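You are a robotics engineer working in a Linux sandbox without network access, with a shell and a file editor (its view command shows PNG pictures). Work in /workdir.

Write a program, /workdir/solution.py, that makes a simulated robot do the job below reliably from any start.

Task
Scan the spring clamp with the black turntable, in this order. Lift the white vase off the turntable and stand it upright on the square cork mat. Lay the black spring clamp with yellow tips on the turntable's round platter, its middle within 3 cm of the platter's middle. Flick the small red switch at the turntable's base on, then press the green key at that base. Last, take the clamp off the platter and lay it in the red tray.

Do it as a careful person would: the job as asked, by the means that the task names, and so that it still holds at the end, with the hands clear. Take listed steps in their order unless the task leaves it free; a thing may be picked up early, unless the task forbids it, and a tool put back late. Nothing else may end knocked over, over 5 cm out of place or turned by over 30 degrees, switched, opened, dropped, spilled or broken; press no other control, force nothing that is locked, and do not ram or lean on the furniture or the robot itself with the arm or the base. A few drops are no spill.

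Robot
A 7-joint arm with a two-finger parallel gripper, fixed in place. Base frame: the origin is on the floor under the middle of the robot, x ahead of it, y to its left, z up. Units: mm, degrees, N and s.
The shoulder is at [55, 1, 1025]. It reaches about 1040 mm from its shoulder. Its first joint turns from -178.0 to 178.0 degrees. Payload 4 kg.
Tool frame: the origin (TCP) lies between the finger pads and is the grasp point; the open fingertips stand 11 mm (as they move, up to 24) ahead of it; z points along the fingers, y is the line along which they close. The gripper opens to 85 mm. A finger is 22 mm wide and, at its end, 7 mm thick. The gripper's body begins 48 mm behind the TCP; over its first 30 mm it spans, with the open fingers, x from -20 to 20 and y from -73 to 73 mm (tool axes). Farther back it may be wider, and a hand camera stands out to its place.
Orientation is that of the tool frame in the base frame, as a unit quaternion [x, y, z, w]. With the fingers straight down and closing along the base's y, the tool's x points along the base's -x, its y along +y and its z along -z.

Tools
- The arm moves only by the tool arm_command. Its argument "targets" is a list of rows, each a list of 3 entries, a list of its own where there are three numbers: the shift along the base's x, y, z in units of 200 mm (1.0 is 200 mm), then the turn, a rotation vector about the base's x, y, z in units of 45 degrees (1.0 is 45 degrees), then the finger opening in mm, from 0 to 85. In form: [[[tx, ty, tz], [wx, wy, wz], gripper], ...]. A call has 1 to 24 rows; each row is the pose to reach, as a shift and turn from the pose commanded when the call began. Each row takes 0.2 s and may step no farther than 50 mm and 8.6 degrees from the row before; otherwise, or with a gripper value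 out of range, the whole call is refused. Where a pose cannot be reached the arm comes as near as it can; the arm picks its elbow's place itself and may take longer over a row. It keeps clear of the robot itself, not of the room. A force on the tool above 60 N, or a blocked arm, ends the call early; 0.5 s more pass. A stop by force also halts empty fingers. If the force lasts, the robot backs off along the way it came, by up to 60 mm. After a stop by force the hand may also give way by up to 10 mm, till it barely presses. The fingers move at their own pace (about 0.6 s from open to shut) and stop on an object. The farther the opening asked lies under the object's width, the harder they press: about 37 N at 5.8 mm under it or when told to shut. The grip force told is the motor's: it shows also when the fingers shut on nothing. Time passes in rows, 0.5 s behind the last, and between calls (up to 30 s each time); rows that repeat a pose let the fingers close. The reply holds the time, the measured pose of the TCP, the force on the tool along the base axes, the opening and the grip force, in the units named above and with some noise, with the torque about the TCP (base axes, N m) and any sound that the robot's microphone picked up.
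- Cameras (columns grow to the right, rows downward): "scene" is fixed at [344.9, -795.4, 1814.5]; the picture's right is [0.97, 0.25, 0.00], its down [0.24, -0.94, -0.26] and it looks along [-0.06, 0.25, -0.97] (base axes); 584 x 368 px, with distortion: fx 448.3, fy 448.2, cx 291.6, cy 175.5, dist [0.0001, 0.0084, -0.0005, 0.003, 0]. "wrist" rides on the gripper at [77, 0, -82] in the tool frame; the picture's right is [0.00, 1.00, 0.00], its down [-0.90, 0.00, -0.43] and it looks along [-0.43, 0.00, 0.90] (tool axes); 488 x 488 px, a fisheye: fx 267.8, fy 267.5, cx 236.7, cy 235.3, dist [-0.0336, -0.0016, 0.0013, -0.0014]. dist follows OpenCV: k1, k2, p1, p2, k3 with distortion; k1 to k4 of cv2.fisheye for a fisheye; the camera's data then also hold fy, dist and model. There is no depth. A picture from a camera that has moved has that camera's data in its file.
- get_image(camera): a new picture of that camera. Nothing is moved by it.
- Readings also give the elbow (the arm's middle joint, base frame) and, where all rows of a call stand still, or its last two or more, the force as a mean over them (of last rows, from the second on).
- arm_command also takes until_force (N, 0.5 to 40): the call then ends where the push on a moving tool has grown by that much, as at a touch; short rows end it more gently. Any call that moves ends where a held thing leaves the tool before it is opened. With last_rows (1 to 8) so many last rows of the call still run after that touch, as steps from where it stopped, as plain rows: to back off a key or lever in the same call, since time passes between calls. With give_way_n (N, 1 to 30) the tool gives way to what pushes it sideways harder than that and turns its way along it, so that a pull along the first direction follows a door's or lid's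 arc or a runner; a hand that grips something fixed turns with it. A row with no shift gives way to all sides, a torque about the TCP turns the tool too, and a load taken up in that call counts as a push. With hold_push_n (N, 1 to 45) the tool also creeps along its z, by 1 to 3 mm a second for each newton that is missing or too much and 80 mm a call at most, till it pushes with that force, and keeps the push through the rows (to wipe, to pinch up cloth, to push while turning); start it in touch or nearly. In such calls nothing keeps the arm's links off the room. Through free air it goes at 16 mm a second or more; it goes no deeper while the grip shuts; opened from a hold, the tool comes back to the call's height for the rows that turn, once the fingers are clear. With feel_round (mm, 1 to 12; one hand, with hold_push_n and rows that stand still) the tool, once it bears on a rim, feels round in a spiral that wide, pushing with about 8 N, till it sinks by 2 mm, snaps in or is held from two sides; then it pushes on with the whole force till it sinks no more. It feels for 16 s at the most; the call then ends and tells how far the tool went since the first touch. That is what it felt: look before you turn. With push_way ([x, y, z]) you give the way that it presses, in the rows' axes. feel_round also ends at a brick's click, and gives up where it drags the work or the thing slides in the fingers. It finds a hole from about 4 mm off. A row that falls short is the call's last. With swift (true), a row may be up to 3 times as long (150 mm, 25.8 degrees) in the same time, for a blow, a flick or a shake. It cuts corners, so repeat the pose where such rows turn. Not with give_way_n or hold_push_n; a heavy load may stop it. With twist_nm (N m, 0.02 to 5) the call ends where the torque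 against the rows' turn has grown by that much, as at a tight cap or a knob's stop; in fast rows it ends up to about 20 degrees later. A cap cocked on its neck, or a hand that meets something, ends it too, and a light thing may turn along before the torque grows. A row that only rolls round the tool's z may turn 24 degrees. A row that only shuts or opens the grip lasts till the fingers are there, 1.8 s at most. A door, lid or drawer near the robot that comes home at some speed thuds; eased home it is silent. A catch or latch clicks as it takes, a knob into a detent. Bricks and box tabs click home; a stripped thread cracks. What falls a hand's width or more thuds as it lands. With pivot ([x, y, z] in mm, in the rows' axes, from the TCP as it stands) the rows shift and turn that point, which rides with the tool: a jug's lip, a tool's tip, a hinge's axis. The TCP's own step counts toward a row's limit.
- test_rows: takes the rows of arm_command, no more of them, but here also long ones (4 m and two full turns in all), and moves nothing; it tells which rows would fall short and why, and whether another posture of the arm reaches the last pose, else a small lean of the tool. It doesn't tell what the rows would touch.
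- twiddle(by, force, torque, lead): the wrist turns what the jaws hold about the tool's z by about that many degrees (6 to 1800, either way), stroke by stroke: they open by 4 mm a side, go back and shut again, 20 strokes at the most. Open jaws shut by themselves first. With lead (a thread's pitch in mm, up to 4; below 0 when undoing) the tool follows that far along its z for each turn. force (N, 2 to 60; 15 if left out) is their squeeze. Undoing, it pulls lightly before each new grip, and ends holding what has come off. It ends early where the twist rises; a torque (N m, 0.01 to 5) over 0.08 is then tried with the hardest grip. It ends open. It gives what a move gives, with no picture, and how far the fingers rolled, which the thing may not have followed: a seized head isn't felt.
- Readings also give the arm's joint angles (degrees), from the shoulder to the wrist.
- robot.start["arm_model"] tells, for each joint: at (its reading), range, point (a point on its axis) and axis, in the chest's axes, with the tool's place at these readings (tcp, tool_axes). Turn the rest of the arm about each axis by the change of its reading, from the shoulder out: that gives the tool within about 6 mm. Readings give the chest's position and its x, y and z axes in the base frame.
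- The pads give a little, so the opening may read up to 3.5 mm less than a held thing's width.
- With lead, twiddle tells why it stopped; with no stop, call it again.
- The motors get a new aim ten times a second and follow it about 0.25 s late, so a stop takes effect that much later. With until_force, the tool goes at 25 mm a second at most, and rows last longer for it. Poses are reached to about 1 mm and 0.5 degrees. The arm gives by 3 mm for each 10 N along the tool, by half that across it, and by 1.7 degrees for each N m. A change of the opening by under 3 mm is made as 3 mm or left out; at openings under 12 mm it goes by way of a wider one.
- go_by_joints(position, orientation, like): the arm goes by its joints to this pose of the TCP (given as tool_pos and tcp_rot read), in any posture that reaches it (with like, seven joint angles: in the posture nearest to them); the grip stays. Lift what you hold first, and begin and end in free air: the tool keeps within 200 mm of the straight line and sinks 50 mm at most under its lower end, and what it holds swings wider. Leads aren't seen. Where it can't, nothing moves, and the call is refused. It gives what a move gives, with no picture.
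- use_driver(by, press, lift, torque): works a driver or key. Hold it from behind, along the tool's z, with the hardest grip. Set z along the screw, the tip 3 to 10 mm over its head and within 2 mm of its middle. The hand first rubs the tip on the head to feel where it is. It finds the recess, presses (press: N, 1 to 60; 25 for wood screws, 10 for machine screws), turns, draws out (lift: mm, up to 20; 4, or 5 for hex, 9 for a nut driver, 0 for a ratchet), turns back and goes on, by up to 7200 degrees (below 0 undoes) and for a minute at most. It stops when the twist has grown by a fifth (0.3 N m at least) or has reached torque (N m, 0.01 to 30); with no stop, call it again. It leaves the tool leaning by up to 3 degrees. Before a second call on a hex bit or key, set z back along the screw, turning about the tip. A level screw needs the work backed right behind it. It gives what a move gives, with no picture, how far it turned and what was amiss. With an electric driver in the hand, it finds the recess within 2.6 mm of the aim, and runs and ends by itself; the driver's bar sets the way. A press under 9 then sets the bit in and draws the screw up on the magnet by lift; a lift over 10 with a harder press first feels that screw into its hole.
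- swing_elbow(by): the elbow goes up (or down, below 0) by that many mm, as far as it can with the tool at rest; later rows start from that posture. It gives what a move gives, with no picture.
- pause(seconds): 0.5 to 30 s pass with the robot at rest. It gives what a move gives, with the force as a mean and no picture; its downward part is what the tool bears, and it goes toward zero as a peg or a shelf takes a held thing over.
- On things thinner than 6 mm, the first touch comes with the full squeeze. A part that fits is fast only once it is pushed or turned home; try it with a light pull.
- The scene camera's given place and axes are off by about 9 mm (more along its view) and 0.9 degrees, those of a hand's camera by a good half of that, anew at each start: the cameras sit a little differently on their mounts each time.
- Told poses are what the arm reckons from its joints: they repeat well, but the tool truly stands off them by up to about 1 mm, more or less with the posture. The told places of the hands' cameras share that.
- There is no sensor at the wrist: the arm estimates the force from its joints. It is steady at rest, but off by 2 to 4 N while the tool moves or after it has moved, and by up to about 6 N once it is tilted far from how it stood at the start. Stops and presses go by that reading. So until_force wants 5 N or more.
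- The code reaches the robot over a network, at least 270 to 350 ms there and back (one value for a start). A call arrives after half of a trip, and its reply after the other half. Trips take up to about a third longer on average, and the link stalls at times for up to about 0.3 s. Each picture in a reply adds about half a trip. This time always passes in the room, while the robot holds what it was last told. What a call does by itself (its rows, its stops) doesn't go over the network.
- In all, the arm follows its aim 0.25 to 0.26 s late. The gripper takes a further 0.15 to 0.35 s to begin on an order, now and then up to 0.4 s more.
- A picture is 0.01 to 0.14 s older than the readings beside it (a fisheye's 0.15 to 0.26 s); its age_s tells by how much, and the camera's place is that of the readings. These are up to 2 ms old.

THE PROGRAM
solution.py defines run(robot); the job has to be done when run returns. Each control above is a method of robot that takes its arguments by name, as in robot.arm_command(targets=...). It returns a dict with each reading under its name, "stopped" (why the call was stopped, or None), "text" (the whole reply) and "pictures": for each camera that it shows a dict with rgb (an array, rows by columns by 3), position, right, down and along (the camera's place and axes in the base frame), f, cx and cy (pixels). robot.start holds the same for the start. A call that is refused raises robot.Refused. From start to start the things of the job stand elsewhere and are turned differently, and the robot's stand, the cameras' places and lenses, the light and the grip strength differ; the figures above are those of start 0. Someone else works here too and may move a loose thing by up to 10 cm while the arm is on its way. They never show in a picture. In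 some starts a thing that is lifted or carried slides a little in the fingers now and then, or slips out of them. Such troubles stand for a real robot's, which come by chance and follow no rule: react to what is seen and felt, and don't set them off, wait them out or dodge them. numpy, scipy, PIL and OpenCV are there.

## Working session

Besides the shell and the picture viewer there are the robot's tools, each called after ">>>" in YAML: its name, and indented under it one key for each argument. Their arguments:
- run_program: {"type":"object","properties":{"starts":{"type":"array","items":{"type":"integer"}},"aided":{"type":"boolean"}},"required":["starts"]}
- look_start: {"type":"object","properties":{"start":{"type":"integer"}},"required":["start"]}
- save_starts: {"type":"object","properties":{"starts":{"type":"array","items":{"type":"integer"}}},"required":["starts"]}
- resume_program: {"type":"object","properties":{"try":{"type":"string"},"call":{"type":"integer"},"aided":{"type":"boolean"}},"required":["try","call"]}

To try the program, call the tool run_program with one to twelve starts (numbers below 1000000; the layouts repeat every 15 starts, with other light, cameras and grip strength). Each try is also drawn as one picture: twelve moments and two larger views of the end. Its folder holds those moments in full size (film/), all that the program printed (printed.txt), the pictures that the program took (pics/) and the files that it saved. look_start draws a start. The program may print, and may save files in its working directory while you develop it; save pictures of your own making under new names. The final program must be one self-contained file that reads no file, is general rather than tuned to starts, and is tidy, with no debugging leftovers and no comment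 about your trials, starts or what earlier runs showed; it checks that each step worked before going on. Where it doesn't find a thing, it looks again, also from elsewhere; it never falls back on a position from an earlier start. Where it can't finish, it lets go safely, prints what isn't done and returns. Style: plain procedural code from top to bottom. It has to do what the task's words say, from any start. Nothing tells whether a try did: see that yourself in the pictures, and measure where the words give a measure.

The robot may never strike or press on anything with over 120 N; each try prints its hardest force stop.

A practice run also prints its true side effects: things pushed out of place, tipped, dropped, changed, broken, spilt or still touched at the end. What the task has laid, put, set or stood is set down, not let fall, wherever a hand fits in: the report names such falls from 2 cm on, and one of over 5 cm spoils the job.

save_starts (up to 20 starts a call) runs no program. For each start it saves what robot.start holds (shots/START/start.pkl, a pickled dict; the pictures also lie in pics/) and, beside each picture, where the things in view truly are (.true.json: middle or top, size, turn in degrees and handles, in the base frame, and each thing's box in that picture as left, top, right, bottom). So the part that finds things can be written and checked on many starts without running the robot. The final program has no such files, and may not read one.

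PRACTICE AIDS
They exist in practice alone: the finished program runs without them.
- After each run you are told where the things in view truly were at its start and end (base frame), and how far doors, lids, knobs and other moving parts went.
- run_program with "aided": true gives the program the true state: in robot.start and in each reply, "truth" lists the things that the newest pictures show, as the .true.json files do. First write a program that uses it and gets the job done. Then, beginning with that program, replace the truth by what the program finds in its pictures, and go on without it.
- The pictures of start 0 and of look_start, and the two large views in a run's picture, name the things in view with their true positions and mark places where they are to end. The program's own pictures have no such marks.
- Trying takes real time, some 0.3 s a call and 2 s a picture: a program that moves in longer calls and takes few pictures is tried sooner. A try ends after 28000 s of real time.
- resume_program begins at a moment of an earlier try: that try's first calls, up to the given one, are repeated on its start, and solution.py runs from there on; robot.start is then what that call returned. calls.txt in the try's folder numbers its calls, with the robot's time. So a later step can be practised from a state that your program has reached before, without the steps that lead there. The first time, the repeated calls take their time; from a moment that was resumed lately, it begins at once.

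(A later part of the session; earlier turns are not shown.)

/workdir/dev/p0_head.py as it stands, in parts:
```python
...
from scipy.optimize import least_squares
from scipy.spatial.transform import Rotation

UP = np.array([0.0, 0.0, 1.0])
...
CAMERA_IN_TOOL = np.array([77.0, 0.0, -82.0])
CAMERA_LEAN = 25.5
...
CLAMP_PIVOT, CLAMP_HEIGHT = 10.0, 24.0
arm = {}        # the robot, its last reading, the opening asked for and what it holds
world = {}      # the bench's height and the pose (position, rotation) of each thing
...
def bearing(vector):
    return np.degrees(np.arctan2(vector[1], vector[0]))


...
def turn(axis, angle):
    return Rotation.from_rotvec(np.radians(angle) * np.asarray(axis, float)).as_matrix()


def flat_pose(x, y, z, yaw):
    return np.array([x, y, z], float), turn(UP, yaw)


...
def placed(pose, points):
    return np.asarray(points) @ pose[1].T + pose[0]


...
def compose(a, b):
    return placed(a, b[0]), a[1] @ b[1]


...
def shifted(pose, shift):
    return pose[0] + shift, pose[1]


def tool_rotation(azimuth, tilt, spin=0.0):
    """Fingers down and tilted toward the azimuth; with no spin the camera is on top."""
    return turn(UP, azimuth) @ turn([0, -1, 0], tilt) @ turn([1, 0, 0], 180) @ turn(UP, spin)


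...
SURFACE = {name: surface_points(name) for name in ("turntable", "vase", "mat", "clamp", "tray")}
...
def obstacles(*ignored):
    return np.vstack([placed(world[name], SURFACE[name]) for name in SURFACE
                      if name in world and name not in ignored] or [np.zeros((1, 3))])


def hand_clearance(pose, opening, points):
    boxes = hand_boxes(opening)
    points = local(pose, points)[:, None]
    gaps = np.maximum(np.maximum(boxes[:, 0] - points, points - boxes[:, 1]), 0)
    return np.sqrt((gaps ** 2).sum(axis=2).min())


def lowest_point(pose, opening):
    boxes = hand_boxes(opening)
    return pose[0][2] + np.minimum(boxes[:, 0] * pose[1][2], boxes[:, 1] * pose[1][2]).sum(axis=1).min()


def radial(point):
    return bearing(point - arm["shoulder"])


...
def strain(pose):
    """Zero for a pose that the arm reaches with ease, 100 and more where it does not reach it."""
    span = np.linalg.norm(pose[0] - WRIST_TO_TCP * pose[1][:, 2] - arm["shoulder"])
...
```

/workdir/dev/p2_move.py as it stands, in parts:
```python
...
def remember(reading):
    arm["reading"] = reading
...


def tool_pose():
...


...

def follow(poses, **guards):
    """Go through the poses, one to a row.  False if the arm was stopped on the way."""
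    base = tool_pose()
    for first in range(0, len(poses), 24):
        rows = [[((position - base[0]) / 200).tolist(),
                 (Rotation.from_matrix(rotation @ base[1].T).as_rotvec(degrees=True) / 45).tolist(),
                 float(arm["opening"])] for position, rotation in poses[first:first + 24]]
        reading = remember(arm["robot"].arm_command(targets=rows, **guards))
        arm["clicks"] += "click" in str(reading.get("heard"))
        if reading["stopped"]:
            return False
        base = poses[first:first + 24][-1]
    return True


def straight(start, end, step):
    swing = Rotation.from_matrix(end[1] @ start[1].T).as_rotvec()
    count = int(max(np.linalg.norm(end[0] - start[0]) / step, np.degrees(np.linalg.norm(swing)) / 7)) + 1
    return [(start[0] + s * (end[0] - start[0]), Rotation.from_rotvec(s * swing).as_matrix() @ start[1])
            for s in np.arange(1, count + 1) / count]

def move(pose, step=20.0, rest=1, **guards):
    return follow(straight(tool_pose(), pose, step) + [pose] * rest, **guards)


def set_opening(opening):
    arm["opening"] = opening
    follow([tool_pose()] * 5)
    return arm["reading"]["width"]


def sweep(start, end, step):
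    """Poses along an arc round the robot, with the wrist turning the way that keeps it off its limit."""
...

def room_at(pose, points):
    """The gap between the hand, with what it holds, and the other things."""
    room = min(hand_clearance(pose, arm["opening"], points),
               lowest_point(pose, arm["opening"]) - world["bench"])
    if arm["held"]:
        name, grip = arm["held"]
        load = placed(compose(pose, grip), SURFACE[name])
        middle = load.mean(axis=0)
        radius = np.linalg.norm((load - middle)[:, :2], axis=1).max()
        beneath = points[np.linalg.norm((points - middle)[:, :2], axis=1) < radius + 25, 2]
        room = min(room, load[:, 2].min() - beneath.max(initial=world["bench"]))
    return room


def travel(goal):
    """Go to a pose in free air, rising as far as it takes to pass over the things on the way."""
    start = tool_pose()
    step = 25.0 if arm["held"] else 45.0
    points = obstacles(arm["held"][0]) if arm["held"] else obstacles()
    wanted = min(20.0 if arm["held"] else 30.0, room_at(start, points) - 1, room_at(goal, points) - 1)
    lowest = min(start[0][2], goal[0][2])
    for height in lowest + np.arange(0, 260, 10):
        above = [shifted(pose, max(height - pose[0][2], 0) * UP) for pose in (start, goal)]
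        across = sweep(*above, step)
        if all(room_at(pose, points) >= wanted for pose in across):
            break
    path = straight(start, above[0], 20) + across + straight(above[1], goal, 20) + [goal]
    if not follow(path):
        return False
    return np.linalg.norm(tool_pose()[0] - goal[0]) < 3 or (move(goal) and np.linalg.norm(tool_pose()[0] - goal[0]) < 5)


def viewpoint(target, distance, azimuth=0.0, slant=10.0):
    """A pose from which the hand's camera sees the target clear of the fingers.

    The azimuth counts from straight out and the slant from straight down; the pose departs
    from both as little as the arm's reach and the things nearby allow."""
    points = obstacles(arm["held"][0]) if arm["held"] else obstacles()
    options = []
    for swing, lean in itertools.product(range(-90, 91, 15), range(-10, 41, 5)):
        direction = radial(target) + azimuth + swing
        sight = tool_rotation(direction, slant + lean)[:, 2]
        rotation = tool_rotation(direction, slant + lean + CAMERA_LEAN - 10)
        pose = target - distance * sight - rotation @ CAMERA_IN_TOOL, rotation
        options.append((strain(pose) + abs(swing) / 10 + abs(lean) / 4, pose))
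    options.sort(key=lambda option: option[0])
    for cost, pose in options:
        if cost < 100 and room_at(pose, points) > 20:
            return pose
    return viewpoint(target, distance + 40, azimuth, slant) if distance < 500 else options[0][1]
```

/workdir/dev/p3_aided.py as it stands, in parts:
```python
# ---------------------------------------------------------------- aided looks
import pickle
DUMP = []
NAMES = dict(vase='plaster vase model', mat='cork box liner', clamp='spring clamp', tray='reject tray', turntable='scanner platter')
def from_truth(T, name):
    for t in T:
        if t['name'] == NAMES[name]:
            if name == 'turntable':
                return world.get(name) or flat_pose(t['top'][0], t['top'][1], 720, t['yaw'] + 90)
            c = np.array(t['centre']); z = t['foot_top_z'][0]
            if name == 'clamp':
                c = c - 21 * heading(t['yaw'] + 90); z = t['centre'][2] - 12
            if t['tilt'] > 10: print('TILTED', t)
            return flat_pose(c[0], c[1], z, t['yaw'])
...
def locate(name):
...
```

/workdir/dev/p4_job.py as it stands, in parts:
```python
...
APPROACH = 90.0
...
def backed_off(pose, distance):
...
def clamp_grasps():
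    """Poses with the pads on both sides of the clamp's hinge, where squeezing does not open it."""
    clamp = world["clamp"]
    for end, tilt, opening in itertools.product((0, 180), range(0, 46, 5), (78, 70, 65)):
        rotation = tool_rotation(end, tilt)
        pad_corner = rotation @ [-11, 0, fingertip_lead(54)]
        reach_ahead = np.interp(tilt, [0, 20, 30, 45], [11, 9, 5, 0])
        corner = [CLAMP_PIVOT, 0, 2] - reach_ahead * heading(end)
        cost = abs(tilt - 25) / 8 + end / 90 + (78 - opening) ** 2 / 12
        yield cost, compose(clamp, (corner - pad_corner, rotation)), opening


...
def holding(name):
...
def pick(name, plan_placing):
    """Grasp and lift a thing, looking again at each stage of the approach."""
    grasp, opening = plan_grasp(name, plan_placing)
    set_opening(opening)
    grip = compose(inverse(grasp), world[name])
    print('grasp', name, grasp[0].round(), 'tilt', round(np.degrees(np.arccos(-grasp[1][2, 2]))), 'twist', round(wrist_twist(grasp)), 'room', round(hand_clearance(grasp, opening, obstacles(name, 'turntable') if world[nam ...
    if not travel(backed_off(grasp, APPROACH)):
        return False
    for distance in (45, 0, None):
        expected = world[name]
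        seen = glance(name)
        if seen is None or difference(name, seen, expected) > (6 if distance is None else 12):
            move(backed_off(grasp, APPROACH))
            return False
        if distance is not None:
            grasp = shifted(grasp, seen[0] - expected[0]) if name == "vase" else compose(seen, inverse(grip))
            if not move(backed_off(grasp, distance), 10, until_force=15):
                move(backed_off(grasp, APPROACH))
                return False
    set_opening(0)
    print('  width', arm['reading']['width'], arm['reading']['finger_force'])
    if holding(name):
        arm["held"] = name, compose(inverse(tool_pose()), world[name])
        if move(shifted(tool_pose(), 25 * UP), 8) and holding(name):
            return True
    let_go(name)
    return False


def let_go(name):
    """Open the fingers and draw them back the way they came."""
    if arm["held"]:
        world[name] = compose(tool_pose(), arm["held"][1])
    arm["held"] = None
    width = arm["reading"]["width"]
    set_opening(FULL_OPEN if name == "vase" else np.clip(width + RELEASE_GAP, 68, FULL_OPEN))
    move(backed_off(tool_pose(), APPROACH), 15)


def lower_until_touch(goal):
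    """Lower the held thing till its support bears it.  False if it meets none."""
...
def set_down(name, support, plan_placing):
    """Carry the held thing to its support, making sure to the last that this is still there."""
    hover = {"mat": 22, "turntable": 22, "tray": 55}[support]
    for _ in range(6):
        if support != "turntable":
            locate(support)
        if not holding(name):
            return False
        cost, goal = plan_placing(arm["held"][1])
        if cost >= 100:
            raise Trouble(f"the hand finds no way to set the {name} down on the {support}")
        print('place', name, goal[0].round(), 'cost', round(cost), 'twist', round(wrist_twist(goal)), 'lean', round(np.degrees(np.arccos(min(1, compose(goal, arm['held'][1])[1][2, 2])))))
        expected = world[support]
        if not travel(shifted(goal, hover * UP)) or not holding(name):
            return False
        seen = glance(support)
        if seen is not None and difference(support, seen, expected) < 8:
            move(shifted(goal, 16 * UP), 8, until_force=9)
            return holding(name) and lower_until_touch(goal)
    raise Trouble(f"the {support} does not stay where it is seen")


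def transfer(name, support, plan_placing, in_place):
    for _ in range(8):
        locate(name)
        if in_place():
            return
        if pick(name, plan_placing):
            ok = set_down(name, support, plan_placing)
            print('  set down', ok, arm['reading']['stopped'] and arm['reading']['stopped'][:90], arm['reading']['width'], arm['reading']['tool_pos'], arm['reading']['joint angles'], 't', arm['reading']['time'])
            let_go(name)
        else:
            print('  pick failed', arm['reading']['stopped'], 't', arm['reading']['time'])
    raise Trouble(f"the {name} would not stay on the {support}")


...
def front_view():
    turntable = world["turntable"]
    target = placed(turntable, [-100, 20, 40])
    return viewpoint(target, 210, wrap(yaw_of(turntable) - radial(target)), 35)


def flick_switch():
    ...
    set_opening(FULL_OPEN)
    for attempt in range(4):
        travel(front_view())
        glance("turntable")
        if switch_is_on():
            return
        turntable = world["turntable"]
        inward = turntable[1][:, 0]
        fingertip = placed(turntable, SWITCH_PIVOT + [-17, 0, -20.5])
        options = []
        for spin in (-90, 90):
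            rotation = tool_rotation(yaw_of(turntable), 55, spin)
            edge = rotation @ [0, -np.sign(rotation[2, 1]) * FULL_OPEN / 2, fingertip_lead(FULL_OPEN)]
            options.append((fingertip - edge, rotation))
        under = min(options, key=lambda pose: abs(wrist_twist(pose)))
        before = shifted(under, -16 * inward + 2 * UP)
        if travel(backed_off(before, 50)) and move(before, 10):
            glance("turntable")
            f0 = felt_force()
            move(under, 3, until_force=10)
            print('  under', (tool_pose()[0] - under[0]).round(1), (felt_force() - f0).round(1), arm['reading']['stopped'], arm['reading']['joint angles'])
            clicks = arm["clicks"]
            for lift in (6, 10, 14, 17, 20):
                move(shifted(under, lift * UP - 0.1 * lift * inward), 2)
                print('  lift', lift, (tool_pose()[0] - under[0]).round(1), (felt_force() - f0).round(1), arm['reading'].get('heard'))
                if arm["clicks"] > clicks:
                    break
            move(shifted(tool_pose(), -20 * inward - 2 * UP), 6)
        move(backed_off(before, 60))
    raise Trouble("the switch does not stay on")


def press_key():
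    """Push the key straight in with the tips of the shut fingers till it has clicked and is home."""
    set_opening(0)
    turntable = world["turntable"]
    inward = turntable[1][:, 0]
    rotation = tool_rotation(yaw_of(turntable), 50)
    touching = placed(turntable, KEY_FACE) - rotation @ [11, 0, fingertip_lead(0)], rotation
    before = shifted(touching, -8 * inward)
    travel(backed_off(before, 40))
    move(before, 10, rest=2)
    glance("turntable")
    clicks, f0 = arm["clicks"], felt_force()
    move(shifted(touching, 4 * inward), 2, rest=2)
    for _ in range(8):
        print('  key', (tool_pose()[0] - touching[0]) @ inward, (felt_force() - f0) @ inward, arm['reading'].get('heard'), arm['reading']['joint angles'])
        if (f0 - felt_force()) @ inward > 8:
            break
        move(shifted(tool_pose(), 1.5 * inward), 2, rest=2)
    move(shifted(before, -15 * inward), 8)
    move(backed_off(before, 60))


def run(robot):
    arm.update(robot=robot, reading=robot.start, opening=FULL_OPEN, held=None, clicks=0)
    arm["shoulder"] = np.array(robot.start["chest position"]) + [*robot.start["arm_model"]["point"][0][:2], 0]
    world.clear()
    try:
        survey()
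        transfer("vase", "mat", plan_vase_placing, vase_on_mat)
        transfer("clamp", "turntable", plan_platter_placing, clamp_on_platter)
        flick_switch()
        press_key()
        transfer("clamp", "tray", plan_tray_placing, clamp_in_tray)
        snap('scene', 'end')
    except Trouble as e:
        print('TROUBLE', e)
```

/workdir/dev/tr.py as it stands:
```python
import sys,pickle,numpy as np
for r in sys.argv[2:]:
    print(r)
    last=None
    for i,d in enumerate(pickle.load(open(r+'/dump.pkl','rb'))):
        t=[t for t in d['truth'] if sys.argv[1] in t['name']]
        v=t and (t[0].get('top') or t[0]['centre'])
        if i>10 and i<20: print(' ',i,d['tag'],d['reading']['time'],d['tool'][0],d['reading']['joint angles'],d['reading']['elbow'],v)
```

View /tmp/a.png

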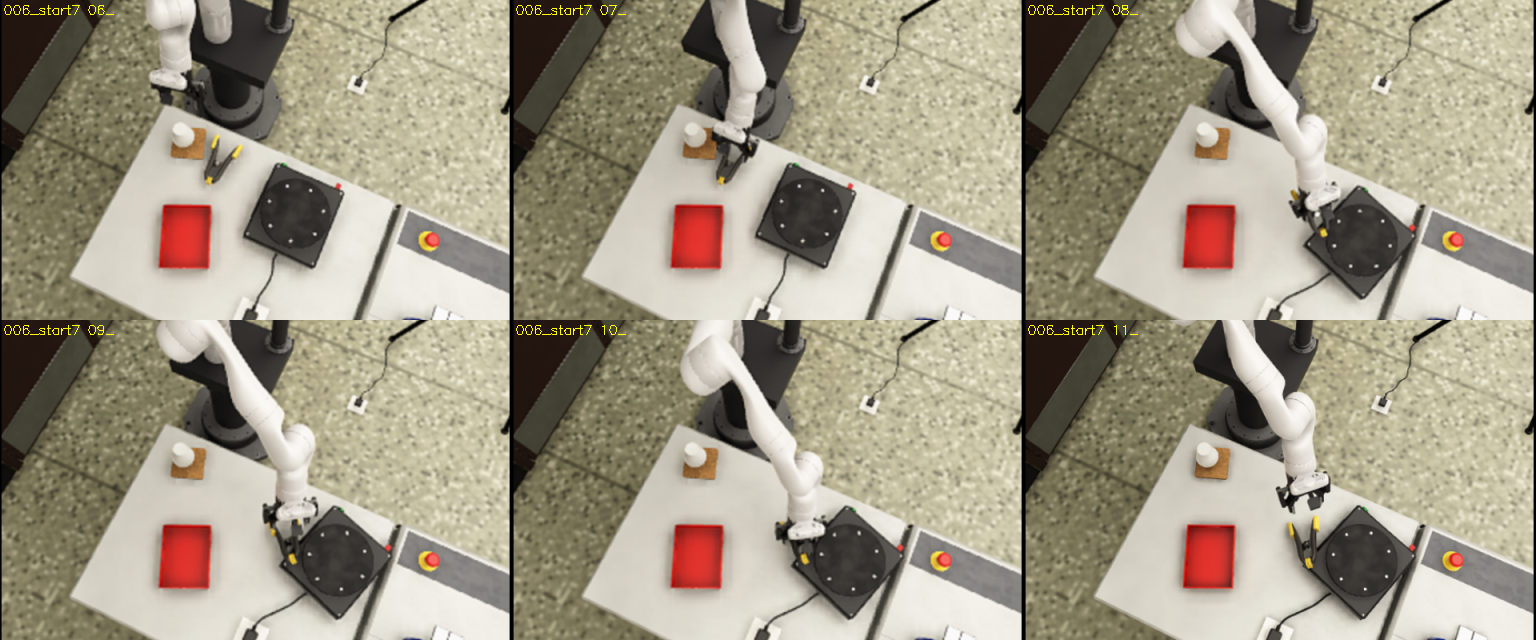

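```bash
cd /workdir; cat > dev/ed.py <<'E'
H='/workdir/dev/p0_head.py';V='/workdir/dev/p1_vision.py';M='/workdir/dev/p2_move.py';A='/workdir/dev/p3_aided.py';L='/workdir/dev/p3_look.py';J='/workdir/dev/p4_job.py'
def sub(f,a,b):
    s=open(f).read(); assert s.count(a)>=1,(f,a); open(f,'w').write(s.replace(a,b))
def redef(f,name,new):
    s=open(f).read(); i=s.index('def '+name+'(')
    j=s.find('\n\n\n',i); j=len(s.rstrip()) if j<0 else j
    open(f,'w').write(s[:i]+new.strip('\n')+s[j:])
E
python3 - <<'E'
import sys; sys.path.insert(0,'dev')
from ed import *
sub(H,"from scipy.spatial.transform","from scipy.spatial import cKDTree\nfrom scipy.spatial.transform")
redef(M,'follow','''
def follow(poses, **guards):
    """Go through the poses, one to a row.  False if the arm was stopped or fell short."""
    for first in range(0, len(poses), 24):
        batch, base = poses[first:first + 24], arm["aim"]
        rows = [[((position - base[0]) / 200).tolist(),
                 (Rotation.from_matrix(rotation @ base[1].T).as_rotvec(degrees=True) / 45).tolist(),
                 float(arm["opening"])] for position, rotation in batch]
        reading = remember(arm["robot"].arm_command(targets=rows, **guards))
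        arm["clicks"] += "click" in str(reading.get("heard"))
        short = "short" in reading["text"] or np.linalg.norm(tool_pose()[0] - batch[-1][0]) > 12
        if short or reading["stopped"]:
            log('   ended:', reading["text"].split("\\n")[-1][:200]) if 'as much as was asked' not in reading['text'] else 0
            arm["aim"] = tool_pose()
            return False
        arm["aim"] = batch[-1]
    return True
''')
sub(M,"straight(tool_pose(), pose, step)","straight(arm[\"aim\"], pose, step)")
sub(M,"follow([tool_pose()] * 5)","follow([arm[\"aim\"]] * 5)")
redef(M,'room_at','''
def room_at(pose, points):
    """The gap between the hand, with what it holds, and the bench or the other things."""
    room = min(hand_clearance(pose, arm["opening"], points.data),
               lowest_point(pose, arm["opening"]) - world["bench"])
    if arm["held"]:
        name, grip = arm["held"]
        load = placed(compose(pose, grip), SURFACE[name])
        room = min(room, points.query(load)[0].min(), load[:, 2].min() - world["bench"])
    return room


def things_in_the_way():
    return cKDTree(obstacles(arm["held"][0] if arm["held"] else None))
''')
redef(M,'travel','''
def travel(goal):
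    """Go to a pose in free air, rising as far as it takes to pass over the things on the way."""
    start, points = arm["aim"], things_in_the_way()
    step = 25.0 if arm["held"] else 45.0
    for height in min(start[0][2], goal[0][2]) + np.arange(0, 300, 10):
        above = [shifted(pose, max(height - pose[0][2], 0) * UP) for pose in (start, goal)]
        across = sweep(*above, step)
        if all(room_at(pose, points) >= 20 for pose in above + across):
            break
    rise = straight(start, above[0], 20) if height > start[0][2] else []
    descent = straight(above[1], goal, 20) if height > goal[0][2] else []
    if not follow(rise + across + descent + [goal]):
        return False
    error = goal[0] - tool_pose()[0]
    if np.linalg.norm(error) > 2:
        log('   aim off', error.round(1), arm["reading"]["text"].split("\\n")[-1][:200])
        arm["aim"] = tool_pose()
        return move(goal)
    return True
''')
redef(M,'viewpoint','''
def viewpoint(target, distance, azimuth=0.0, slant=10.0):
    """A pose from which the hand's camera sees the target clear of the fingers.

    The azimuth counts from straight out and the slant from straight down; the pose departs
    from both as little as the arm's reach and the things nearby allow.  What the hand holds
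    is kept level."""
    options = []
    for swing, lean in itertools.product(range(-90, 91, 15), range(-10, 41, 5)):
        direction = radial(target) + azimuth + swing
        if arm["held"]:
            rotation = turn(UP, direction - bearing(arm["aim"][1][:, 0])) @ arm["aim"][1]
            sight = rotation @ turn([0, 1, 0], 22 + lean / 2 - CAMERA_LEAN)[:, 2]
        else:
            rotation = tool_rotation(direction, slant + lean + CAMERA_LEAN - 10)
            sight = tool_rotation(direction, slant + lean)[:, 2]
        pose = target - distance * sight - rotation @ CAMERA_IN_TOOL, rotation
        options.append((strain(pose) + abs(swing) / 10 + abs(lean) / 4, pose))
    options.sort(key=lambda option: option[0])
    points = things_in_the_way()
    for cost, pose in options:
        if cost < 100 and room_at(pose, points) > 20:
            return pose
    return viewpoint(target, distance + 40, azimuth, slant) if distance < 500 else options[0][1]
''')
sub(J,"print(","log("); sub(A,"print(","log(")
sub(J,"log('TROUBLE'","print('TROUBLE'")
sub(J,"    world.clear()\n","    arm[\"aim\"] = tool_pose()\n    world.clear()\n")
sub(J,"move(shifted(tool_pose(), 25 * UP), 8)","move(shifted(arm[\"aim\"], 25 * UP), 8)")
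sub(J,"move(backed_off(tool_pose(), APPROACH), 15)","move(backed_off(arm[\"aim\"], APPROACH), 15)")
sub(J,"for end, tilt, opening in itertools.product((0, 180), range(0, 46, 5), (78, 70, 65)):","for end, tilt, opening, ahead in itertools.product((0, 180), range(0, 46, 5), (78, 70, 65), (0, 8, 16)):")
sub(J,"[CLAMP_PIVOT, 0, 2] - reach_ahead","[CLAMP_PIVOT + ahead, 0, 2] - reach_ahead")
sub(J,"(78 - opening) ** 2 / 12","(78 - opening) ** 2 / 12 + ahead / 1.5")
sub(J,'''        if support != "turntable":
            locate(support)
        if not holding(name):
            return False
''','')
sub(J,'''            return holding(name) and lower_until_touch(goal)
''','''            return holding(name) and lower_until_touch(goal)
        if seen is None:
            locate(support)
''')
sub(J,'''    for _ in range(8):
        locate(name)''','''    if support != "turntable":
        locate(support)
    for _ in range(8):
        locate(name)''')
sub(J,"[-17, 0, -20.5]","[-16, 0, -21.5]")
sub(J,"for lift in (6, 10, 14, 17, 20):","for lift in (6, 10, 13, 16, 19, 22):")
sub(J,"0.1 * lift * inward","0.3 * min(lift, 14) * inward")
sub(J,"move(shifted(tool_pose(), -20 * inward - 2 * UP), 6)","move(shifted(tool_pose(), -20 * inward - 4 * UP), 6)")
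sub(J,"move(shifted(tool_pose(), 1.5 * inward), 2, rest=2)","move(shifted(arm[\"aim\"], 1.5 * inward), 2, rest=2)")
sub(A,"import pickle\n","import pickle\ndef log(*a):\n    print(*a, file=open('log.txt', 'a'))\n")
sub(A,"return world.get(name) or flat_pose(t['top'][0], t['top'][1], 720, t['yaw'] + 90)","""tt = [k for k in T if k['name'] == 'scanner turntable']
                return flat_pose(t['top'][0], t['top'][1], 720, (tt[0]['yaw'] if tt else t['yaw']) + 90) if tt or name not in world else world[name]""")
E
cat dev/p0_head.py dev/p2_move.py dev/p3_aided.py dev/p4_job.py > solution.py; python3 dev/fake.py 3 7 12 13 14 | cut -c50-
```

```text
m  87 | 78 tilt 30 tw  -27 rm  36>c   0 tw   -2 ln  0 rm 191 | 78 tilt 30 tw   -2 rm 190>c  51 tw  -72 ln 20 rm  11 2.4
m  80 | 70 tilt 25 tw  -26 rm   9>c   0 tw    4 ln  0 rm 189 | 78 tilt  5 tw    4 rm 193>c   5 tw    6 ln  0 rm   9 2.2
rm  55 | 78 tilt 30 tw  -24 rm   9>c   0 tw    3 ln  0 rm 125 | 78 tilt 25 tw    3 rm 123>c  16 tw   65 ln  2 rm   8 5.5
rm 105 | 78 tilt 25 tw  -26 rm  50>c   0 tw    1 ln  0 rm 170 | 78 tilt 20 tw    1 rm 168>c   9 tw   12 ln  2 rm   8 2.5
rm  40 | 78 tilt 25 tw  -14 rm  32>c   0 tw    1 ln  0 rm 126 | 78 tilt 30 tw    1 rm 124>c  24 tw   63 ln  4 rm  11 5.7
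```

>>> run_program:
  starts: [0,1,2,5,9,12]
  aided: true

```text
start 0: the program ran to its end; ended at 189 s after 96 calls; force stops 0; side effects: none; picture: runs/007_start0/film.png
truly, at the start (base frame, mm): plaster vase model middle [526.0, -714.0, 837.0], turned 50.0 degrees; cork box liner middle [196.0, -596.0, 725.0], turned 82.0 degrees; spring clamp middle [325.0, -656.0, 732.0], turned -90.0 degrees; scanner platter top [520.0, -670.0, 787.0], turned 180.0 degrees; scanner turntable power switch middle [608.0, -538.0, 742.0], turned to -0.0 degrees (shut 0.0, open 50.0); scanner turntable scan key middle [435.0, -544.0, 748.0], slid to -0.0 (shut 0.0, open 4.0); reject tray middle [109.0, -852.0, 737.0], turned 28.0 degrees
truly, at the end (base frame, mm): plaster vase model middle [184.0, -589.0, 780.0], turned 30.0 degrees; cork box liner middle [196.0, -596.0, 725.0], turned 82.0 degrees; spring clamp middle [127.0, -883.0, 736.0], turned -131.0 degrees; scanner platter top [520.0, -670.0, 787.0], turned -179.0 degrees; scanner turntable power switch middle [608.0, -538.0, 753.0], turned to 50.0 degrees (shut 0.0, open 50.0); scanner turntable scan key middle [435.0, -544.0, 748.0], slid to -0.0 (shut 0.0, open 4.0); reject tray middle [109.0, -850.0, 737.0], turned 28.0 degrees; scanner turntable platter middle [520.0, -670.0, 782.0], turned to 1.5 degrees (shut 0.0, open 360.0); scanner turntable cord middle [523.0, -875.0, 730.0]; scanner turntable middle [520.0, -670.0, 747.0], turned 180.0 degrees
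truly, parts that move: scanner turntable power switch turns from 0 (shut) to 50 (open) degrees: -0 at the start, -0 to 50 on the way, 50 at the end; scanner turntable scan key slides from 0 (shut) to 4 (open) mm: -0 at the start, -0 to 4 on the way, -0 at the end; scanner turntable platter turns from 0 (shut) to 360 (open) degrees: 0 at the start, 0 to 1.5 on the way, 1.5 at the end; laser welder emergency stop slides from 0 (shut) to 8 (open) mm: 0 at the start, 0 to 0 on the way, 0 at the end

start 1: the program ran to its end; ended at 189 s after 99 calls; force stops 0; side effects: none; picture: runs/007_start1/film.png
truly, at the start (base frame, mm): plaster vase model middle [499.0, 545.0, 837.0], turned 35.0 degrees; cork box liner middle [467.0, 270.0, 725.0], turned 9.0 degrees; spring clamp middle [407.0, 400.0, 732.0], turned 0.0 degrees; scanner platter top [520.0, 570.0, 787.0], turned -90.0 degrees; scanner turntable power switch middle [387.0, 658.0, 742.0], turned to -0.0 degrees (shut 0.0, open 50.0); scanner turntable scan key middle [394.0, 485.0, 748.0], slid to -0.0 (shut 0.0, open 4.0); reject tray middle [674.0, 285.0, 737.0], turned 160.0 degrees
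truly, at the end (base frame, mm): plaster vase model middle [475.0, 257.0, 780.0], turned 60.0 degrees; cork box liner middle [467.0, 270.0, 725.0], turned 9.0 degrees; spring clamp middle [680.0, 308.0, 736.0], turned -19.0 degrees; scanner platter top [520.0, 570.0, 787.0], turned -89.0 degrees; scanner turntable power switch middle [388.0, 658.0, 753.0], turned to 50.0 degrees (shut 0.0, open 50.0); scanner turntable scan key middle [394.0, 485.0, 748.0], slid to -0.0 (shut 0.0, open 4.0); reject tray middle [674.0, 285.0, 737.0], turned 160.0 degrees; scanner turntable platter middle [520.0, 570.0, 782.0], turned to 1.3 degrees (shut 0.0, open 360.0); scanner turntable middle [520.0, 570.0, 747.0], turned -90.0 degrees; scanner turntable cord middle [725.0, 573.0, 730.0]; scanner turntable plug middle [830.0, 570.0, 732.0], turned -90.0 degrees
truly, parts that move: scanner turntable power switch turns from 0 (shut) to 50 (open) degrees: -0 at the start, -0 to 50 on the way, 50 at the end; scanner turntable scan key slides from 0 (shut) to 4 (open) mm: -0 at the start, -0 to 4 on the way, -0 at the end; scanner turntable platter turns from 0 (shut) to 360 (open) degrees: 0 at the start, -0.2 to 1.4 on the way, 1.3 at the end; laser welder emergency stop slides from 0 (shut) to 8 (open) mm: 0 at the start, 0 to 0 on the way, 0 at the end

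start 2: the program ran to its end; ended at 183 s after 97 calls; force stops 0; side effects: none; picture: runs/007_start2/film.png
truly, at the start (base frame, mm): plaster vase model middle [815.0, 44.0, 837.0], turned -82.0 degrees; cork box liner middle [448.0, -206.0, 725.0], turned -70.0 degrees; spring clamp middle [647.0, -91.0, 732.0], turned -45.0 degrees; scanner platter top [771.0, 36.0, 787.0], turned -135.0 degrees; scanner turntable power switch middle [739.0, 192.0, 742.0], turned to -0.0 degrees (shut 0.0, open 50.0); scanner turntable scan key middle [622.0, 64.0, 748.0], slid to -0.0 (shut 0.0, open 4.0); reject tray middle [684.0, -299.0, 737.0], turned 126.0 degrees
truly, at the end (base frame, mm): plaster vase model middle [448.0, -206.0, 780.0], turned -60.0 degrees; cork box liner middle [448.0, -206.0, 725.0], turned -70.0 degrees; spring clamp middle [702.0, -287.0, 736.0], turned -53.0 degrees; scanner platter top [771.0, 35.0, 787.0], turned -136.0 degrees; scanner turntable power switch middle [739.0, 192.0, 753.0], turned to 50.0 degrees (shut 0.0, open 50.0); scanner turntable scan key middle [622.0, 64.0, 748.0], slid to -0.0 (shut 0.0, open 4.0); reject tray middle [684.0, -299.0, 737.0], turned 126.0 degrees; scanner turntable platter middle [771.0, 35.0, 782.0], turned to -1.4 degrees (shut 0.0, open 360.0); scanner turntable middle [771.0, 35.0, 747.0], turned -135.0 degrees; scanner turntable cord middle [918.0, -107.0, 730.0]; scanner turntable plug middle [990.0, -184.0, 732.0], turned -135.0 degrees
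truly, parts that move: scanner turntable power switch turns from 0 (shut) to 50 (open) degrees: -0 at the start, -0 to 50 on the way, 50 at the end; scanner turntable scan key slides from 0 (shut) to 4 (open) mm: -0 at the start, -0 to 4 on the way, -0 at the end; scanner turntable platter turns from 0 (shut) to 360 (open) degrees: 0 at the start, -1.6 to 0 on the way, -1.4 at the end; laser welder emergency stop slides from 0 (shut) to 8 (open) mm: 0 at the start, 0 to 0 on the way, 0 at the end

start 5: the program ran to its end; ended at 219 s after 111 calls; force stops 0; side effects: none; picture: runs/007_start5/film.png
truly, at the start (base frame, mm): plaster vase model middle [630.0, 597.0, 837.0], turned 176.0 degrees; cork box liner middle [777.0, 129.0, 725.0], turned -36.0 degrees; spring clamp middle [688.0, 352.0, 732.0], turned 0.0 degrees; scanner platter top [670.0, 570.0, 787.0], turned -90.0 degrees; scanner turntable power switch middle [537.0, 658.0, 742.0], turned to -0.0 degrees (shut 0.0, open 50.0); scanner turntable scan key middle [544.0, 485.0, 748.0], slid to -0.0 (shut 0.0, open 4.0); reject tray middle [850.0, 350.0, 737.0], turned -90.0 degrees
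truly, at the end (base frame, mm): plaster vase model middle [778.0, 128.0, 780.0], turned 140.0 degrees; cork box liner middle [777.0, 129.0, 725.0], turned -36.0 degrees; spring clamp middle [845.0, 361.0, 736.0], turned 70.0 degrees; scanner platter top [670.0, 570.0, 787.0], turned -90.0 degrees; scanner turntable power switch middle [537.0, 658.0, 753.0], turned to 50.0 degrees (shut 0.0, open 50.0); scanner turntable scan key middle [544.0, 485.0, 748.0], slid to -0.0 (shut 0.0, open 4.0); reject tray middle [848.0, 348.0, 737.0], turned -90.0 degrees; scanner turntable platter middle [670.0, 570.0, 782.0], turned to -0.3 degrees (shut 0.0, open 360.0); scanner turntable cord middle [875.0, 573.0, 730.0]; scanner turntable middle [670.0, 570.0, 747.0], turned -90.0 degrees; scanner turntable plug middle [980.0, 570.0, 732.0], turned -90.0 degrees
truly, parts that move: scanner turntable power switch turns from 0 (shut) to 50 (open) degrees: -0 at the start, -0 to 50 on the way, 50 at the end; scanner turntable scan key slides from 0 (shut) to 4 (open) mm: -0 at the start, -0 to 4 on the way, -0 at the end; scanner turntable platter turns from 0 (shut) to 360 (open) degrees: 0 at the start, -0.3 to 0 on the way, -0.3 at the end; laser welder emergency stop slides from 0 (shut) to 8 (open) mm: 0 at the start, 0 to 0 on the way, 0 at the end

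start 9: the program ran to its end; ended at 104 s after 51 calls; force stops 0; side effects: scan model tipped; scan model was dropped, not set down; picture: runs/007_start9/film.png
truly, at the start (base frame, mm): plaster vase model middle [822.0, 101.0, 837.0], turned 133.0 degrees; cork box liner middle [419.0, -175.0, 725.0], turned 7.0 degrees; spring clamp middle [543.0, -91.0, 732.0], turned -45.0 degrees; scanner platter top [771.0, 106.0, 787.0], turned -135.0 degrees; scanner turntable power switch middle [739.0, 262.0, 742.0], turned to -0.0 degrees (shut 0.0, open 50.0); scanner turntable scan key middle [622.0, 135.0, 748.0], slid to -0.0 (shut 0.0, open 4.0); reject tray middle [607.0, -298.0, 737.0], turned -146.0 degrees
truly, at the end (base frame, mm): plaster vase model middle [449.0, -292.0, 749.0], turned -78.0 degrees; cork box liner middle [411.0, -175.0, 725.0], turned 5.0 degrees; spring clamp middle [547.0, -85.0, 732.0], turned -43.0 degrees; scanner platter top [771.0, 106.0, 787.0], turned -133.0 degrees; scanner turntable power switch middle [739.0, 262.0, 742.0], turned to -0.0 degrees (shut 0.0, open 50.0); scanner turntable scan key middle [622.0, 135.0, 748.0], slid to -0.0 (shut 0.0, open 4.0); reject tray middle [612.0, -301.0, 737.0], turned -144.0 degrees
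truly, parts that move: scanner turntable power switch turns from 0 (shut) to 50 (open) degrees: -0 at the start, -0 to -0 on the way, -0 at the end; scanner turntable scan key slides from 0 (shut) to 4 (open) mm: -0 at the start, -0 to -0 on the way, -0 at the end; scanner turntable platter turns from 0 (shut) to 360 (open) degrees: 0 at the start, 0 to 1.9 on the way, 1.9 at the end; laser welder emergency stop slides from 0 (shut) to 8 (open) mm: 0 at the start, 0 to 0 on the way, 0 at the end
TROUBLE the vase would not stay on the mat

start 12: the program ran to its end; ended at 192 s after 98 calls; force stops 0; side effects: none; picture: runs/007_start12/film.png
truly, at the start (base frame, mm): plaster vase model middle [828.0, 2.0, 837.0], turned -132.0 degrees; cork box liner middle [523.0, -258.0, 725.0], turned -22.0 degrees; spring clamp middle [626.0, -192.0, 732.0], turned -45.0 degrees; scanner platter top [771.0, -35.0, 787.0], turned -135.0 degrees; scanner turntable power switch middle [739.0, 121.0, 742.0], turned to -0.0 degrees (shut 0.0, open 50.0); scanner turntable scan key middle [622.0, -6.0, 748.0], slid to -0.0 (shut 0.0, open 4.0); reject tray middle [743.0, -318.0, 737.0], turned -135.0 degrees; scanner turntable platter middle [771.0, -35.0, 782.0], turned to 0.0 degrees (shut 0.0, open 360.0)
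truly, at the end (base frame, mm): plaster vase model middle [514.0, -264.0, 780.0], turned -133.0 degrees; cork box liner middle [523.0, -258.0, 725.0], turned -22.0 degrees; spring clamp middle [734.0, -307.0, 736.0], turned 41.0 degrees; scanner platter top [771.0, -35.0, 787.0], turned -136.0 degrees; scanner turntable power switch middle [739.0, 121.0, 753.0], turned to 50.0 degrees (shut 0.0, open 50.0); scanner turntable scan key middle [622.0, -6.0, 748.0], slid to -0.0 (shut 0.0, open 4.0); reject tray middle [742.0, -318.0, 737.0], turned -135.0 degrees; scanner turntable platter middle [771.0, -35.0, 782.0], turned to -1.1 degrees (shut 0.0, open 360.0); scanner turntable middle [771.0, -35.0, 747.0], turned -135.0 degrees; scanner turntable cord middle [918.0, -178.0, 730.0]; scanner turntable plug middle [990.0, -254.0, 732.0], turned -135.0 degrees
truly, parts that move: scanner turntable power switch turns from 0 (shut) to 50 (open) degrees: -0 at the start, -0 to 50 on the way, 50 at the end; scanner turntable scan key slides from 0 (shut) to 4 (open) mm: -0 at the start, -0 to 4 on the way, -0 at the end; scanner turntable platter turns from 0 (shut) to 360 (open) degrees: 0 at the start, -1.5 to 0 on the way, -1.1 at the end; laser welder emergency stop slides from 0 (shut) to 8 (open) mm: 0 at the start, 0 to 0 on the way, 0 at the end
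```

```bash
cd /workdir; cut -c1-200 runs/007_start9/log.txt | head -14; grep -hE "MOVED|SLID|ended|aim off|set down False|failed" runs/007_start{0,1,2,5,12}/log.txt | cut -c1-170 | head -30; grep -hE "lift|under|key" runs/007_start{0,5}/log.txt | cut -c1-80;  awk '$2>28 && $2<52' runs/007_start9/calls.txt | tr '\n' ';'
```

```text
grasp vase [813. 100. 856.] tilt 45 twist 0 room 255
  width 59.2 43.6
place vase [ 402. -186.  799.] cost 2 twist 63 lean 0
   ended: chest axes: [[1.0, 0.0, 0.0], [0.0, 1.0, 0.0], [0.0, 0.0, 1.0]]
  set down False None 59.2 [502.6, -165.2, 873.3] [-77.9, 107.5, -126.1, 117.7, -86.8, -89.0, 175.6] t 46.2
TILTED {'name': 'plaster vase model', 'centre': [449.0, -292.0, 749.0], 'size': [68.0, 68.0, 100.0], 'yaw': -78.0, 'tilt': 102, 'foot_top_z': [692.0, 806.0]}
TILTED {'name': 'plaster vase model', 'centre': [449.0, -292.0, 749.0], 'size': [68.0, 68.0, 100.0], 'yaw': -78.0, 'tilt': 102, 'foot_top_z': [692.0, 806.0]}
MOVED vase [ 506. -162.  803.] -> [ 449. -292.  692.] 154 -78 tool [ 434.6 -136.   983. ] t 53.4
MOVED mat [ 419. -175.  720.] -> [ 411. -175.  720.] 7 5 tool [ 434.6 -136.   983. ] t 53.4
MOVED clamp [ 528. -106.  720.] -> [ 533. -100.  720.] -45 -43 tool [ 434.6 -136.   983. ] t 53.4
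grasp vase [ 440. -293.  761.] tilt 45 twist 46 room 26
   ended: chest axes: [[1.0, 0.0, 0.0], [0.0, 1.0, 0.0], [0.0, 0.0, 1.0]]
  pick failed None t 58.9
TILTED {'name': 'plaster vase model', 'centre': [449.0, -292.0, 749.0], 'size': [68.0, 68.0, 100.0], 'yaw': -78.0, 'tilt': 102, 'foot_top_z': [692.0, 806.0]}
  set down False None 58.8 [106.3, -869.0, 750.3] [-67.5, 84.7, 31.0, 30.2, 19.9, 42.3, -83.1] t 179.2
   ended: stopped in row 5: the held thing left the tool; the commanded pose is now the measured one
  pick failed None t 84.9
MOVED clamp [689. 332. 746.] -> [684. 333. 720.] 0 -1 tool [621.7 296.2 885.4] t 86.8
SLID vase [  6.2   1.4 -11.7] 52.8 [5] t 41.5
MOVED vase [ 510. -266.  739.] -> [ 514. -264.  730.] -130 -133 tool [ 445.5 -226.8  918.2] t 58.1
MOVED clamp [771. -33. 787.] -> [765. -64. 787.] 0 0 tool [639.  125.  820.1] t 123.5
  under [-0.7  0.2  0.3] [-0.7 -1.2  1.6] None [-14.4, 73.6, 31.5, 64.7, 45.2, 3
  lift 6 [-0.6  2.7  4.1] [-0.7  0.1 -3.3] None
  lift 10 [-0.7  4.4  7.3] [-0.7  1.  -5.4] None
  lift 13 [-0.5  5.4 10.9] [-0.6  3.  -5.5] None
  lift 16 [-0.3  5.8 13.6] [ 0.6  1.7 -6.2] None
  lift 19 [ 0.4  4.1 18.9] [ 0.5 -1.9  1.4] click
  key 2.5549162604201 -4.11 None [-5.3, 70.4, 51.5, 102.4, 13.1, -3.7, -84.2]
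  key 3.654916260420123 -4.890000000000001 click [-5.5, 70.4, 51.4, 102.3, 13.1,
  key 4.5549162604201 -5.54 None [-5.6, 70.4, 51.4, 102.1, 13.1, -3.6, -84.0]
  key 4.754916260420032 -8.77 None [-5.7, 70.3, 51.3, 102.0, 13.2, -3.5, -84.0]
  under [-0.4 -0.6  0.3] [-0.5  0.6  2.5] None [84.0, 88.0, 60.0, 36.1, -7.1, 50
  lift 6 [-1.7 -1.3  4. ] [ 0.7  0.2 -4.6] None
  lift 10 [-3.6 -1.2  8. ] [-1.9 -0.5 -6.4] None
  lift 13 [-4.8 -1.1 11. ] [-0.1 -1.1 -5.3] None
  lift 16 [-5.3 -0.8 14.6] [2.3 0.3 0.1] click
  key 2.4549162604200774 -1.71 None [97.9, 78.7, 62.5, 89.2, -39.2, 17.9, -45.6]
  key 3.754916260420032 -3.39 click [97.7, 78.7, 62.4, 89.1, -39.2, 17.8, -45.5]
  key 4.454916260420077 -4.630000000000001 None [97.6, 78.7, 62.5, 88.9, -39.1, 
  key 4.5549162604201 -7.140000000000001 None [97.5, 78.7, 62.5, 88.8, -39.1, 18
  key 4.654916260420123 -8.73 None [97.5, 78.6, 62.4, 88.8, -39.0, 18.0, -45.5]
13 29.2 s arm_command;14 29.7 s get_image;15 32.7 s arm_command;16 33.0 s get_image;17 36.0 s arm_command;18 36.4 s get_image;19 39.0 s arm_command;20 40.8 s arm_command;21 46.2 s arm_command;22 48.5 s arm_command;23 50.9 s arm_command;
```

```bash
cd /workdir; sed -i 's/if i>10 and i<20:/if lo<=i<hi:/; s/^for r in sys.argv\[2:\]:/lo,hi=int(sys.argv[2]),int(sys.argv[3])\nfor r in sys.argv[4:]:/' dev/tr.py; python3 dev/tr.py "vase" 0 8 runs/007_start9 | cut -c1-120;  python3 dev/tr.py "spring" 13 21 runs/007_start12 | sed 's/\] \[[^]]*\] \[[^]]*\] \[/] [/'
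cat dev/p0_head.py dev/p2_move.py dev/p3_aided.py dev/p4_job.py > solution.py; cat >> solution.py <<'E'

def run(robot):
    r = robot.pause(seconds=0.5)
    print(r['joint angles'], r['elbow'], r['tool_pos'])
    t = robot.test_rows(targets=[[[-1.0,-0.6,0],[0,0,0],0], [[-2.05,-1.4,0],[0,0,0.7],0]]); print({k:v for k,v in t.items() if k not in ('truth',)})
    t = robot.test_rows(targets=[[[0.1,0,0],[0,0,0],0], [[1.5,0,0],[0,0,0],0]]); print({k:v for k,v in t.items() if k not in ('truth',)})
    for i in range(2):
        r = robot.swing_elbow(by=300); print(r['joint angles'], r['elbow'], r['tool_pos'], r['time'], r['stopped'], r['text'].split('\n')[-1])
    t = robot.test_rows(targets=[[[-1.0,-0.6,0],[0,0,0],0], [[-2.05,-1.4,0],[0,0,0.7],0]]); print(t['text'])
    r = robot.arm_command(targets=[[[0.2*i,0,0],[0,0,0],0] for i in range(1,6)]); print(r['stopped'], r['text'][-300:], r['tool_pos'], r.keys())
E
```

```text
runs/007_start9
  0 turntable 7.8 [694.5 173.5 967.2] [52.5, 51.1, 55.8, 66.2, -17.0, 61.0, -51.9] [268.1, 257.9, 1284.9] [822.0, 101.0,
  1 turntable 12.3 [717.9  18.7 967.1] [-9.9, 43.2, 3.1, 64.9, -34.2, 65.2, 83.4] [343.1, -54.9, 1331.1] [822.0, 101.0, 
  2 turntable 16.2 [620.8  83.7 912.9] [-30.8, 42.8, -56.7, 126.2, -44.1, -41.2, 59.8] [298.0, -151.0, 1337.2] [822.0, 1
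  3 mat 20.6 [413.5 -99.5 859.8] [-26.9, 33.2, -44.6, 121.7, -119.8, -58.3, 35.5] [258.9, -109.0, 1379.1] [822.0, 101.0,
  4 vase 24.9 [746.8  91.5 965.9] [-20.9, 55.8, -68.8, 69.4, -114.4, -64.4, 143.1] [379.1, -131.1, 1266.2] [822.0, 101.0
  5 vase 29.2 [749.6  91.6 919.7] [-24.3, 50.8, -55.3, 96.5, -78.2, -34.3, 100.7] [350.8, -140.1, 1295.2] [822.0, 101.0,
  6 vase 32.7 [781.   95.8 887.4] [-21.1, 56.0, -52.3, 91.1, -75.8, -33.4, 100.9] [380.1, -132.2, 1265.0] [822.0, 101.0,
  7 vase 36.0 [812.8  99.4 855.8] [-18.6, 61.4, -50.7, 84.8, -74.6, -32.7, 103.0] [405.9, -124.0, 1230.1] [822.0, 101.0,
runs/007_start12
  13 clamp 72.7 [ 624.8 -221.3  744.3] [626.0, -192.0, 732.0]
  14 turntable 81.7 [790.6 -34.4 833.6] [771.0, -12.0, 822.0]
  15 clamp 93.9 [694.5 -30.  926.4] [771.0, -12.0, 799.0]
  16 turntable 99.5 [638.3 125.3 819.7] [771.0, -12.0, 799.0]
  17 switch 99.5 [638.3 125.3 819.7] [771.0, -12.0, 799.0]
  18 turntable 106.5 [736.7 124.1 768.5] [771.0, -12.0, 799.0]
  19 turntable 123.5 [639.  125.  820.1] [765.0, -43.0, 799.0]
  20 switch 123.5 [639.  125.  820.1] [765.0, -43.0, 799.0]
```

>>> resume_program:
  try: "007_start9"
  call: 20
  aided: true

```text
start 9: the program ran to its end; ended at 50 s after 7 calls; force stops 0; side effects: scan model is still touched; picture: runs/008_start9/film.png
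truly, at the start (base frame, mm): plaster vase model middle [822.0, 101.0, 837.0], turned 133.0 degrees; cork box liner middle [419.0, -175.0, 725.0], turned 7.0 degrees; spring clamp middle [543.0, -91.0, 732.0], turned -45.0 degrees; scanner platter top [771.0, 106.0, 787.0], turned -135.0 degrees; scanner turntable power switch middle [739.0, 262.0, 742.0], turned to -0.0 degrees (shut 0.0, open 50.0); scanner turntable scan key middle [622.0, 135.0, 748.0], slid to -0.0 (shut 0.0, open 4.0); reject tray middle [607.0, -298.0, 737.0], turned -146.0 degrees
truly, at the end (base frame, mm): plaster vase model middle [1010.0, 101.0, 856.0], turned 133.0 degrees; cork box liner middle [419.0, -175.0, 725.0], turned 7.0 degrees; spring clamp middle [543.0, -91.0, 732.0], turned -45.0 degrees; scanner turntable power switch middle [739.0, 262.0, 742.0], turned to -0.0 degrees (shut 0.0, open 50.0); reject tray middle [607.0, -298.0, 737.0], turned -146.0 degrees; scanner turntable cord middle [918.0, -36.0, 730.0]; scanner turntable platter middle [771.0, 106.0, 782.0], turned to 1.9 degrees (shut 0.0, open 360.0); scanner turntable plug middle [990.0, -113.0, 732.0], turned -135.0 degrees; scanner turntable middle [771.0, 106.0, 747.0], turned -135.0 degrees; laser welder emergency stop middle [976.0, 439.0, 774.0], slid to 0.0 (shut 0.0, open 8.0); tacked steel coupon middle [1173.0, 397.0, 754.0], turned -135.0 degrees
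truly, parts that move: scanner turntable power switch turns from 0 (shut) to 50 (open) degrees: -0 at the start, -0 to -0 on the way, -0 at the end; scanner turntable scan key slides from 0 (shut) to 4 (open) mm: -0 at the start, -0 to -0 on the way, -0 at the end; scanner turntable platter turns from 0 (shut) to 360 (open) degrees: 0 at the start, 0 to 1.9 on the way, 1.9 at the end; laser welder emergency stop slides from 0 (shut) to 8 (open) mm: 0 at the start, 0 to 0 on the way, 0 at the end
[-18.8, 59.0, -51.3, 84.2, -79.9, -32.8, 107.3] [396.1, -123.0, 1246.0] [812.9, 99.2, 880.3]
{'stopped': None, 'text': 'every row is in reach', 'every row is in reach': '', 'pictures': {}}
{'stopped': None, 'text': 'would fall short: row 2 (row 2: joint 7 at its end (1 is at the shoulder); short by 111.0 mm and 0.0 degrees; no clear posture reaches the last pose from here)', 'would fall short': 'row 2 (row 2: joint 7 at its end (1 is at the shoulder); short by 111.0 mm and 0.0 degrees; no clear posture reaches the last pose from here)', 'pictures': {}}
[3.5, 47.5, -7.1, 85.2, -118.1, -5.0, 121.3] [368.9, 13.0, 1310.1] [812.7, 100.3, 880.6] 45.8 None chest axes: [[1.0, 0.0, -0.0001], [0.0, 1.0, 0.0], [0.0001, 0.0, 1.0]]
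[3.4, 47.5, -7.2, 85.2, -118.0, -5.0, 121.3] [368.9, 13.0, 1310.1] [812.7, 100.0, 880.4] 47.0 None chest axes: [[1.0, 0.0, -0.0001], [0.0, 1.0, 0.0], [0.0001, 0.0, 1.0]]
every row is in reach
None ut of reach, approached as far as the arm can: row 5 (row 5: joint 7 at its end (1 is at the shoulder); short by 11.0 mm and 0.0 degrees)
joints allow a turn about the tool's z of: [350.0, 0.0]
chest position: [0.2, -0.1, 1024.8]
chest axes: [[1.0, 0.0, -0.0001], [0.0, 1.0, 0.0], [0.0001, 0.0, 1.0]] [1000.3, 99.4, 874.5] dict_keys(['stopped', 'text', 'time', 'tool_pos', 'tcp_rot', 'wrist_force', 'ft_torque', 'width', 'finger_force', 'joint angles', 'elbow', 'out of reach, approached as far as the arm can', "joints allow a turn about the tool's z of", 'chest position', 'chest axes', 'truth', 'pictures'])
```

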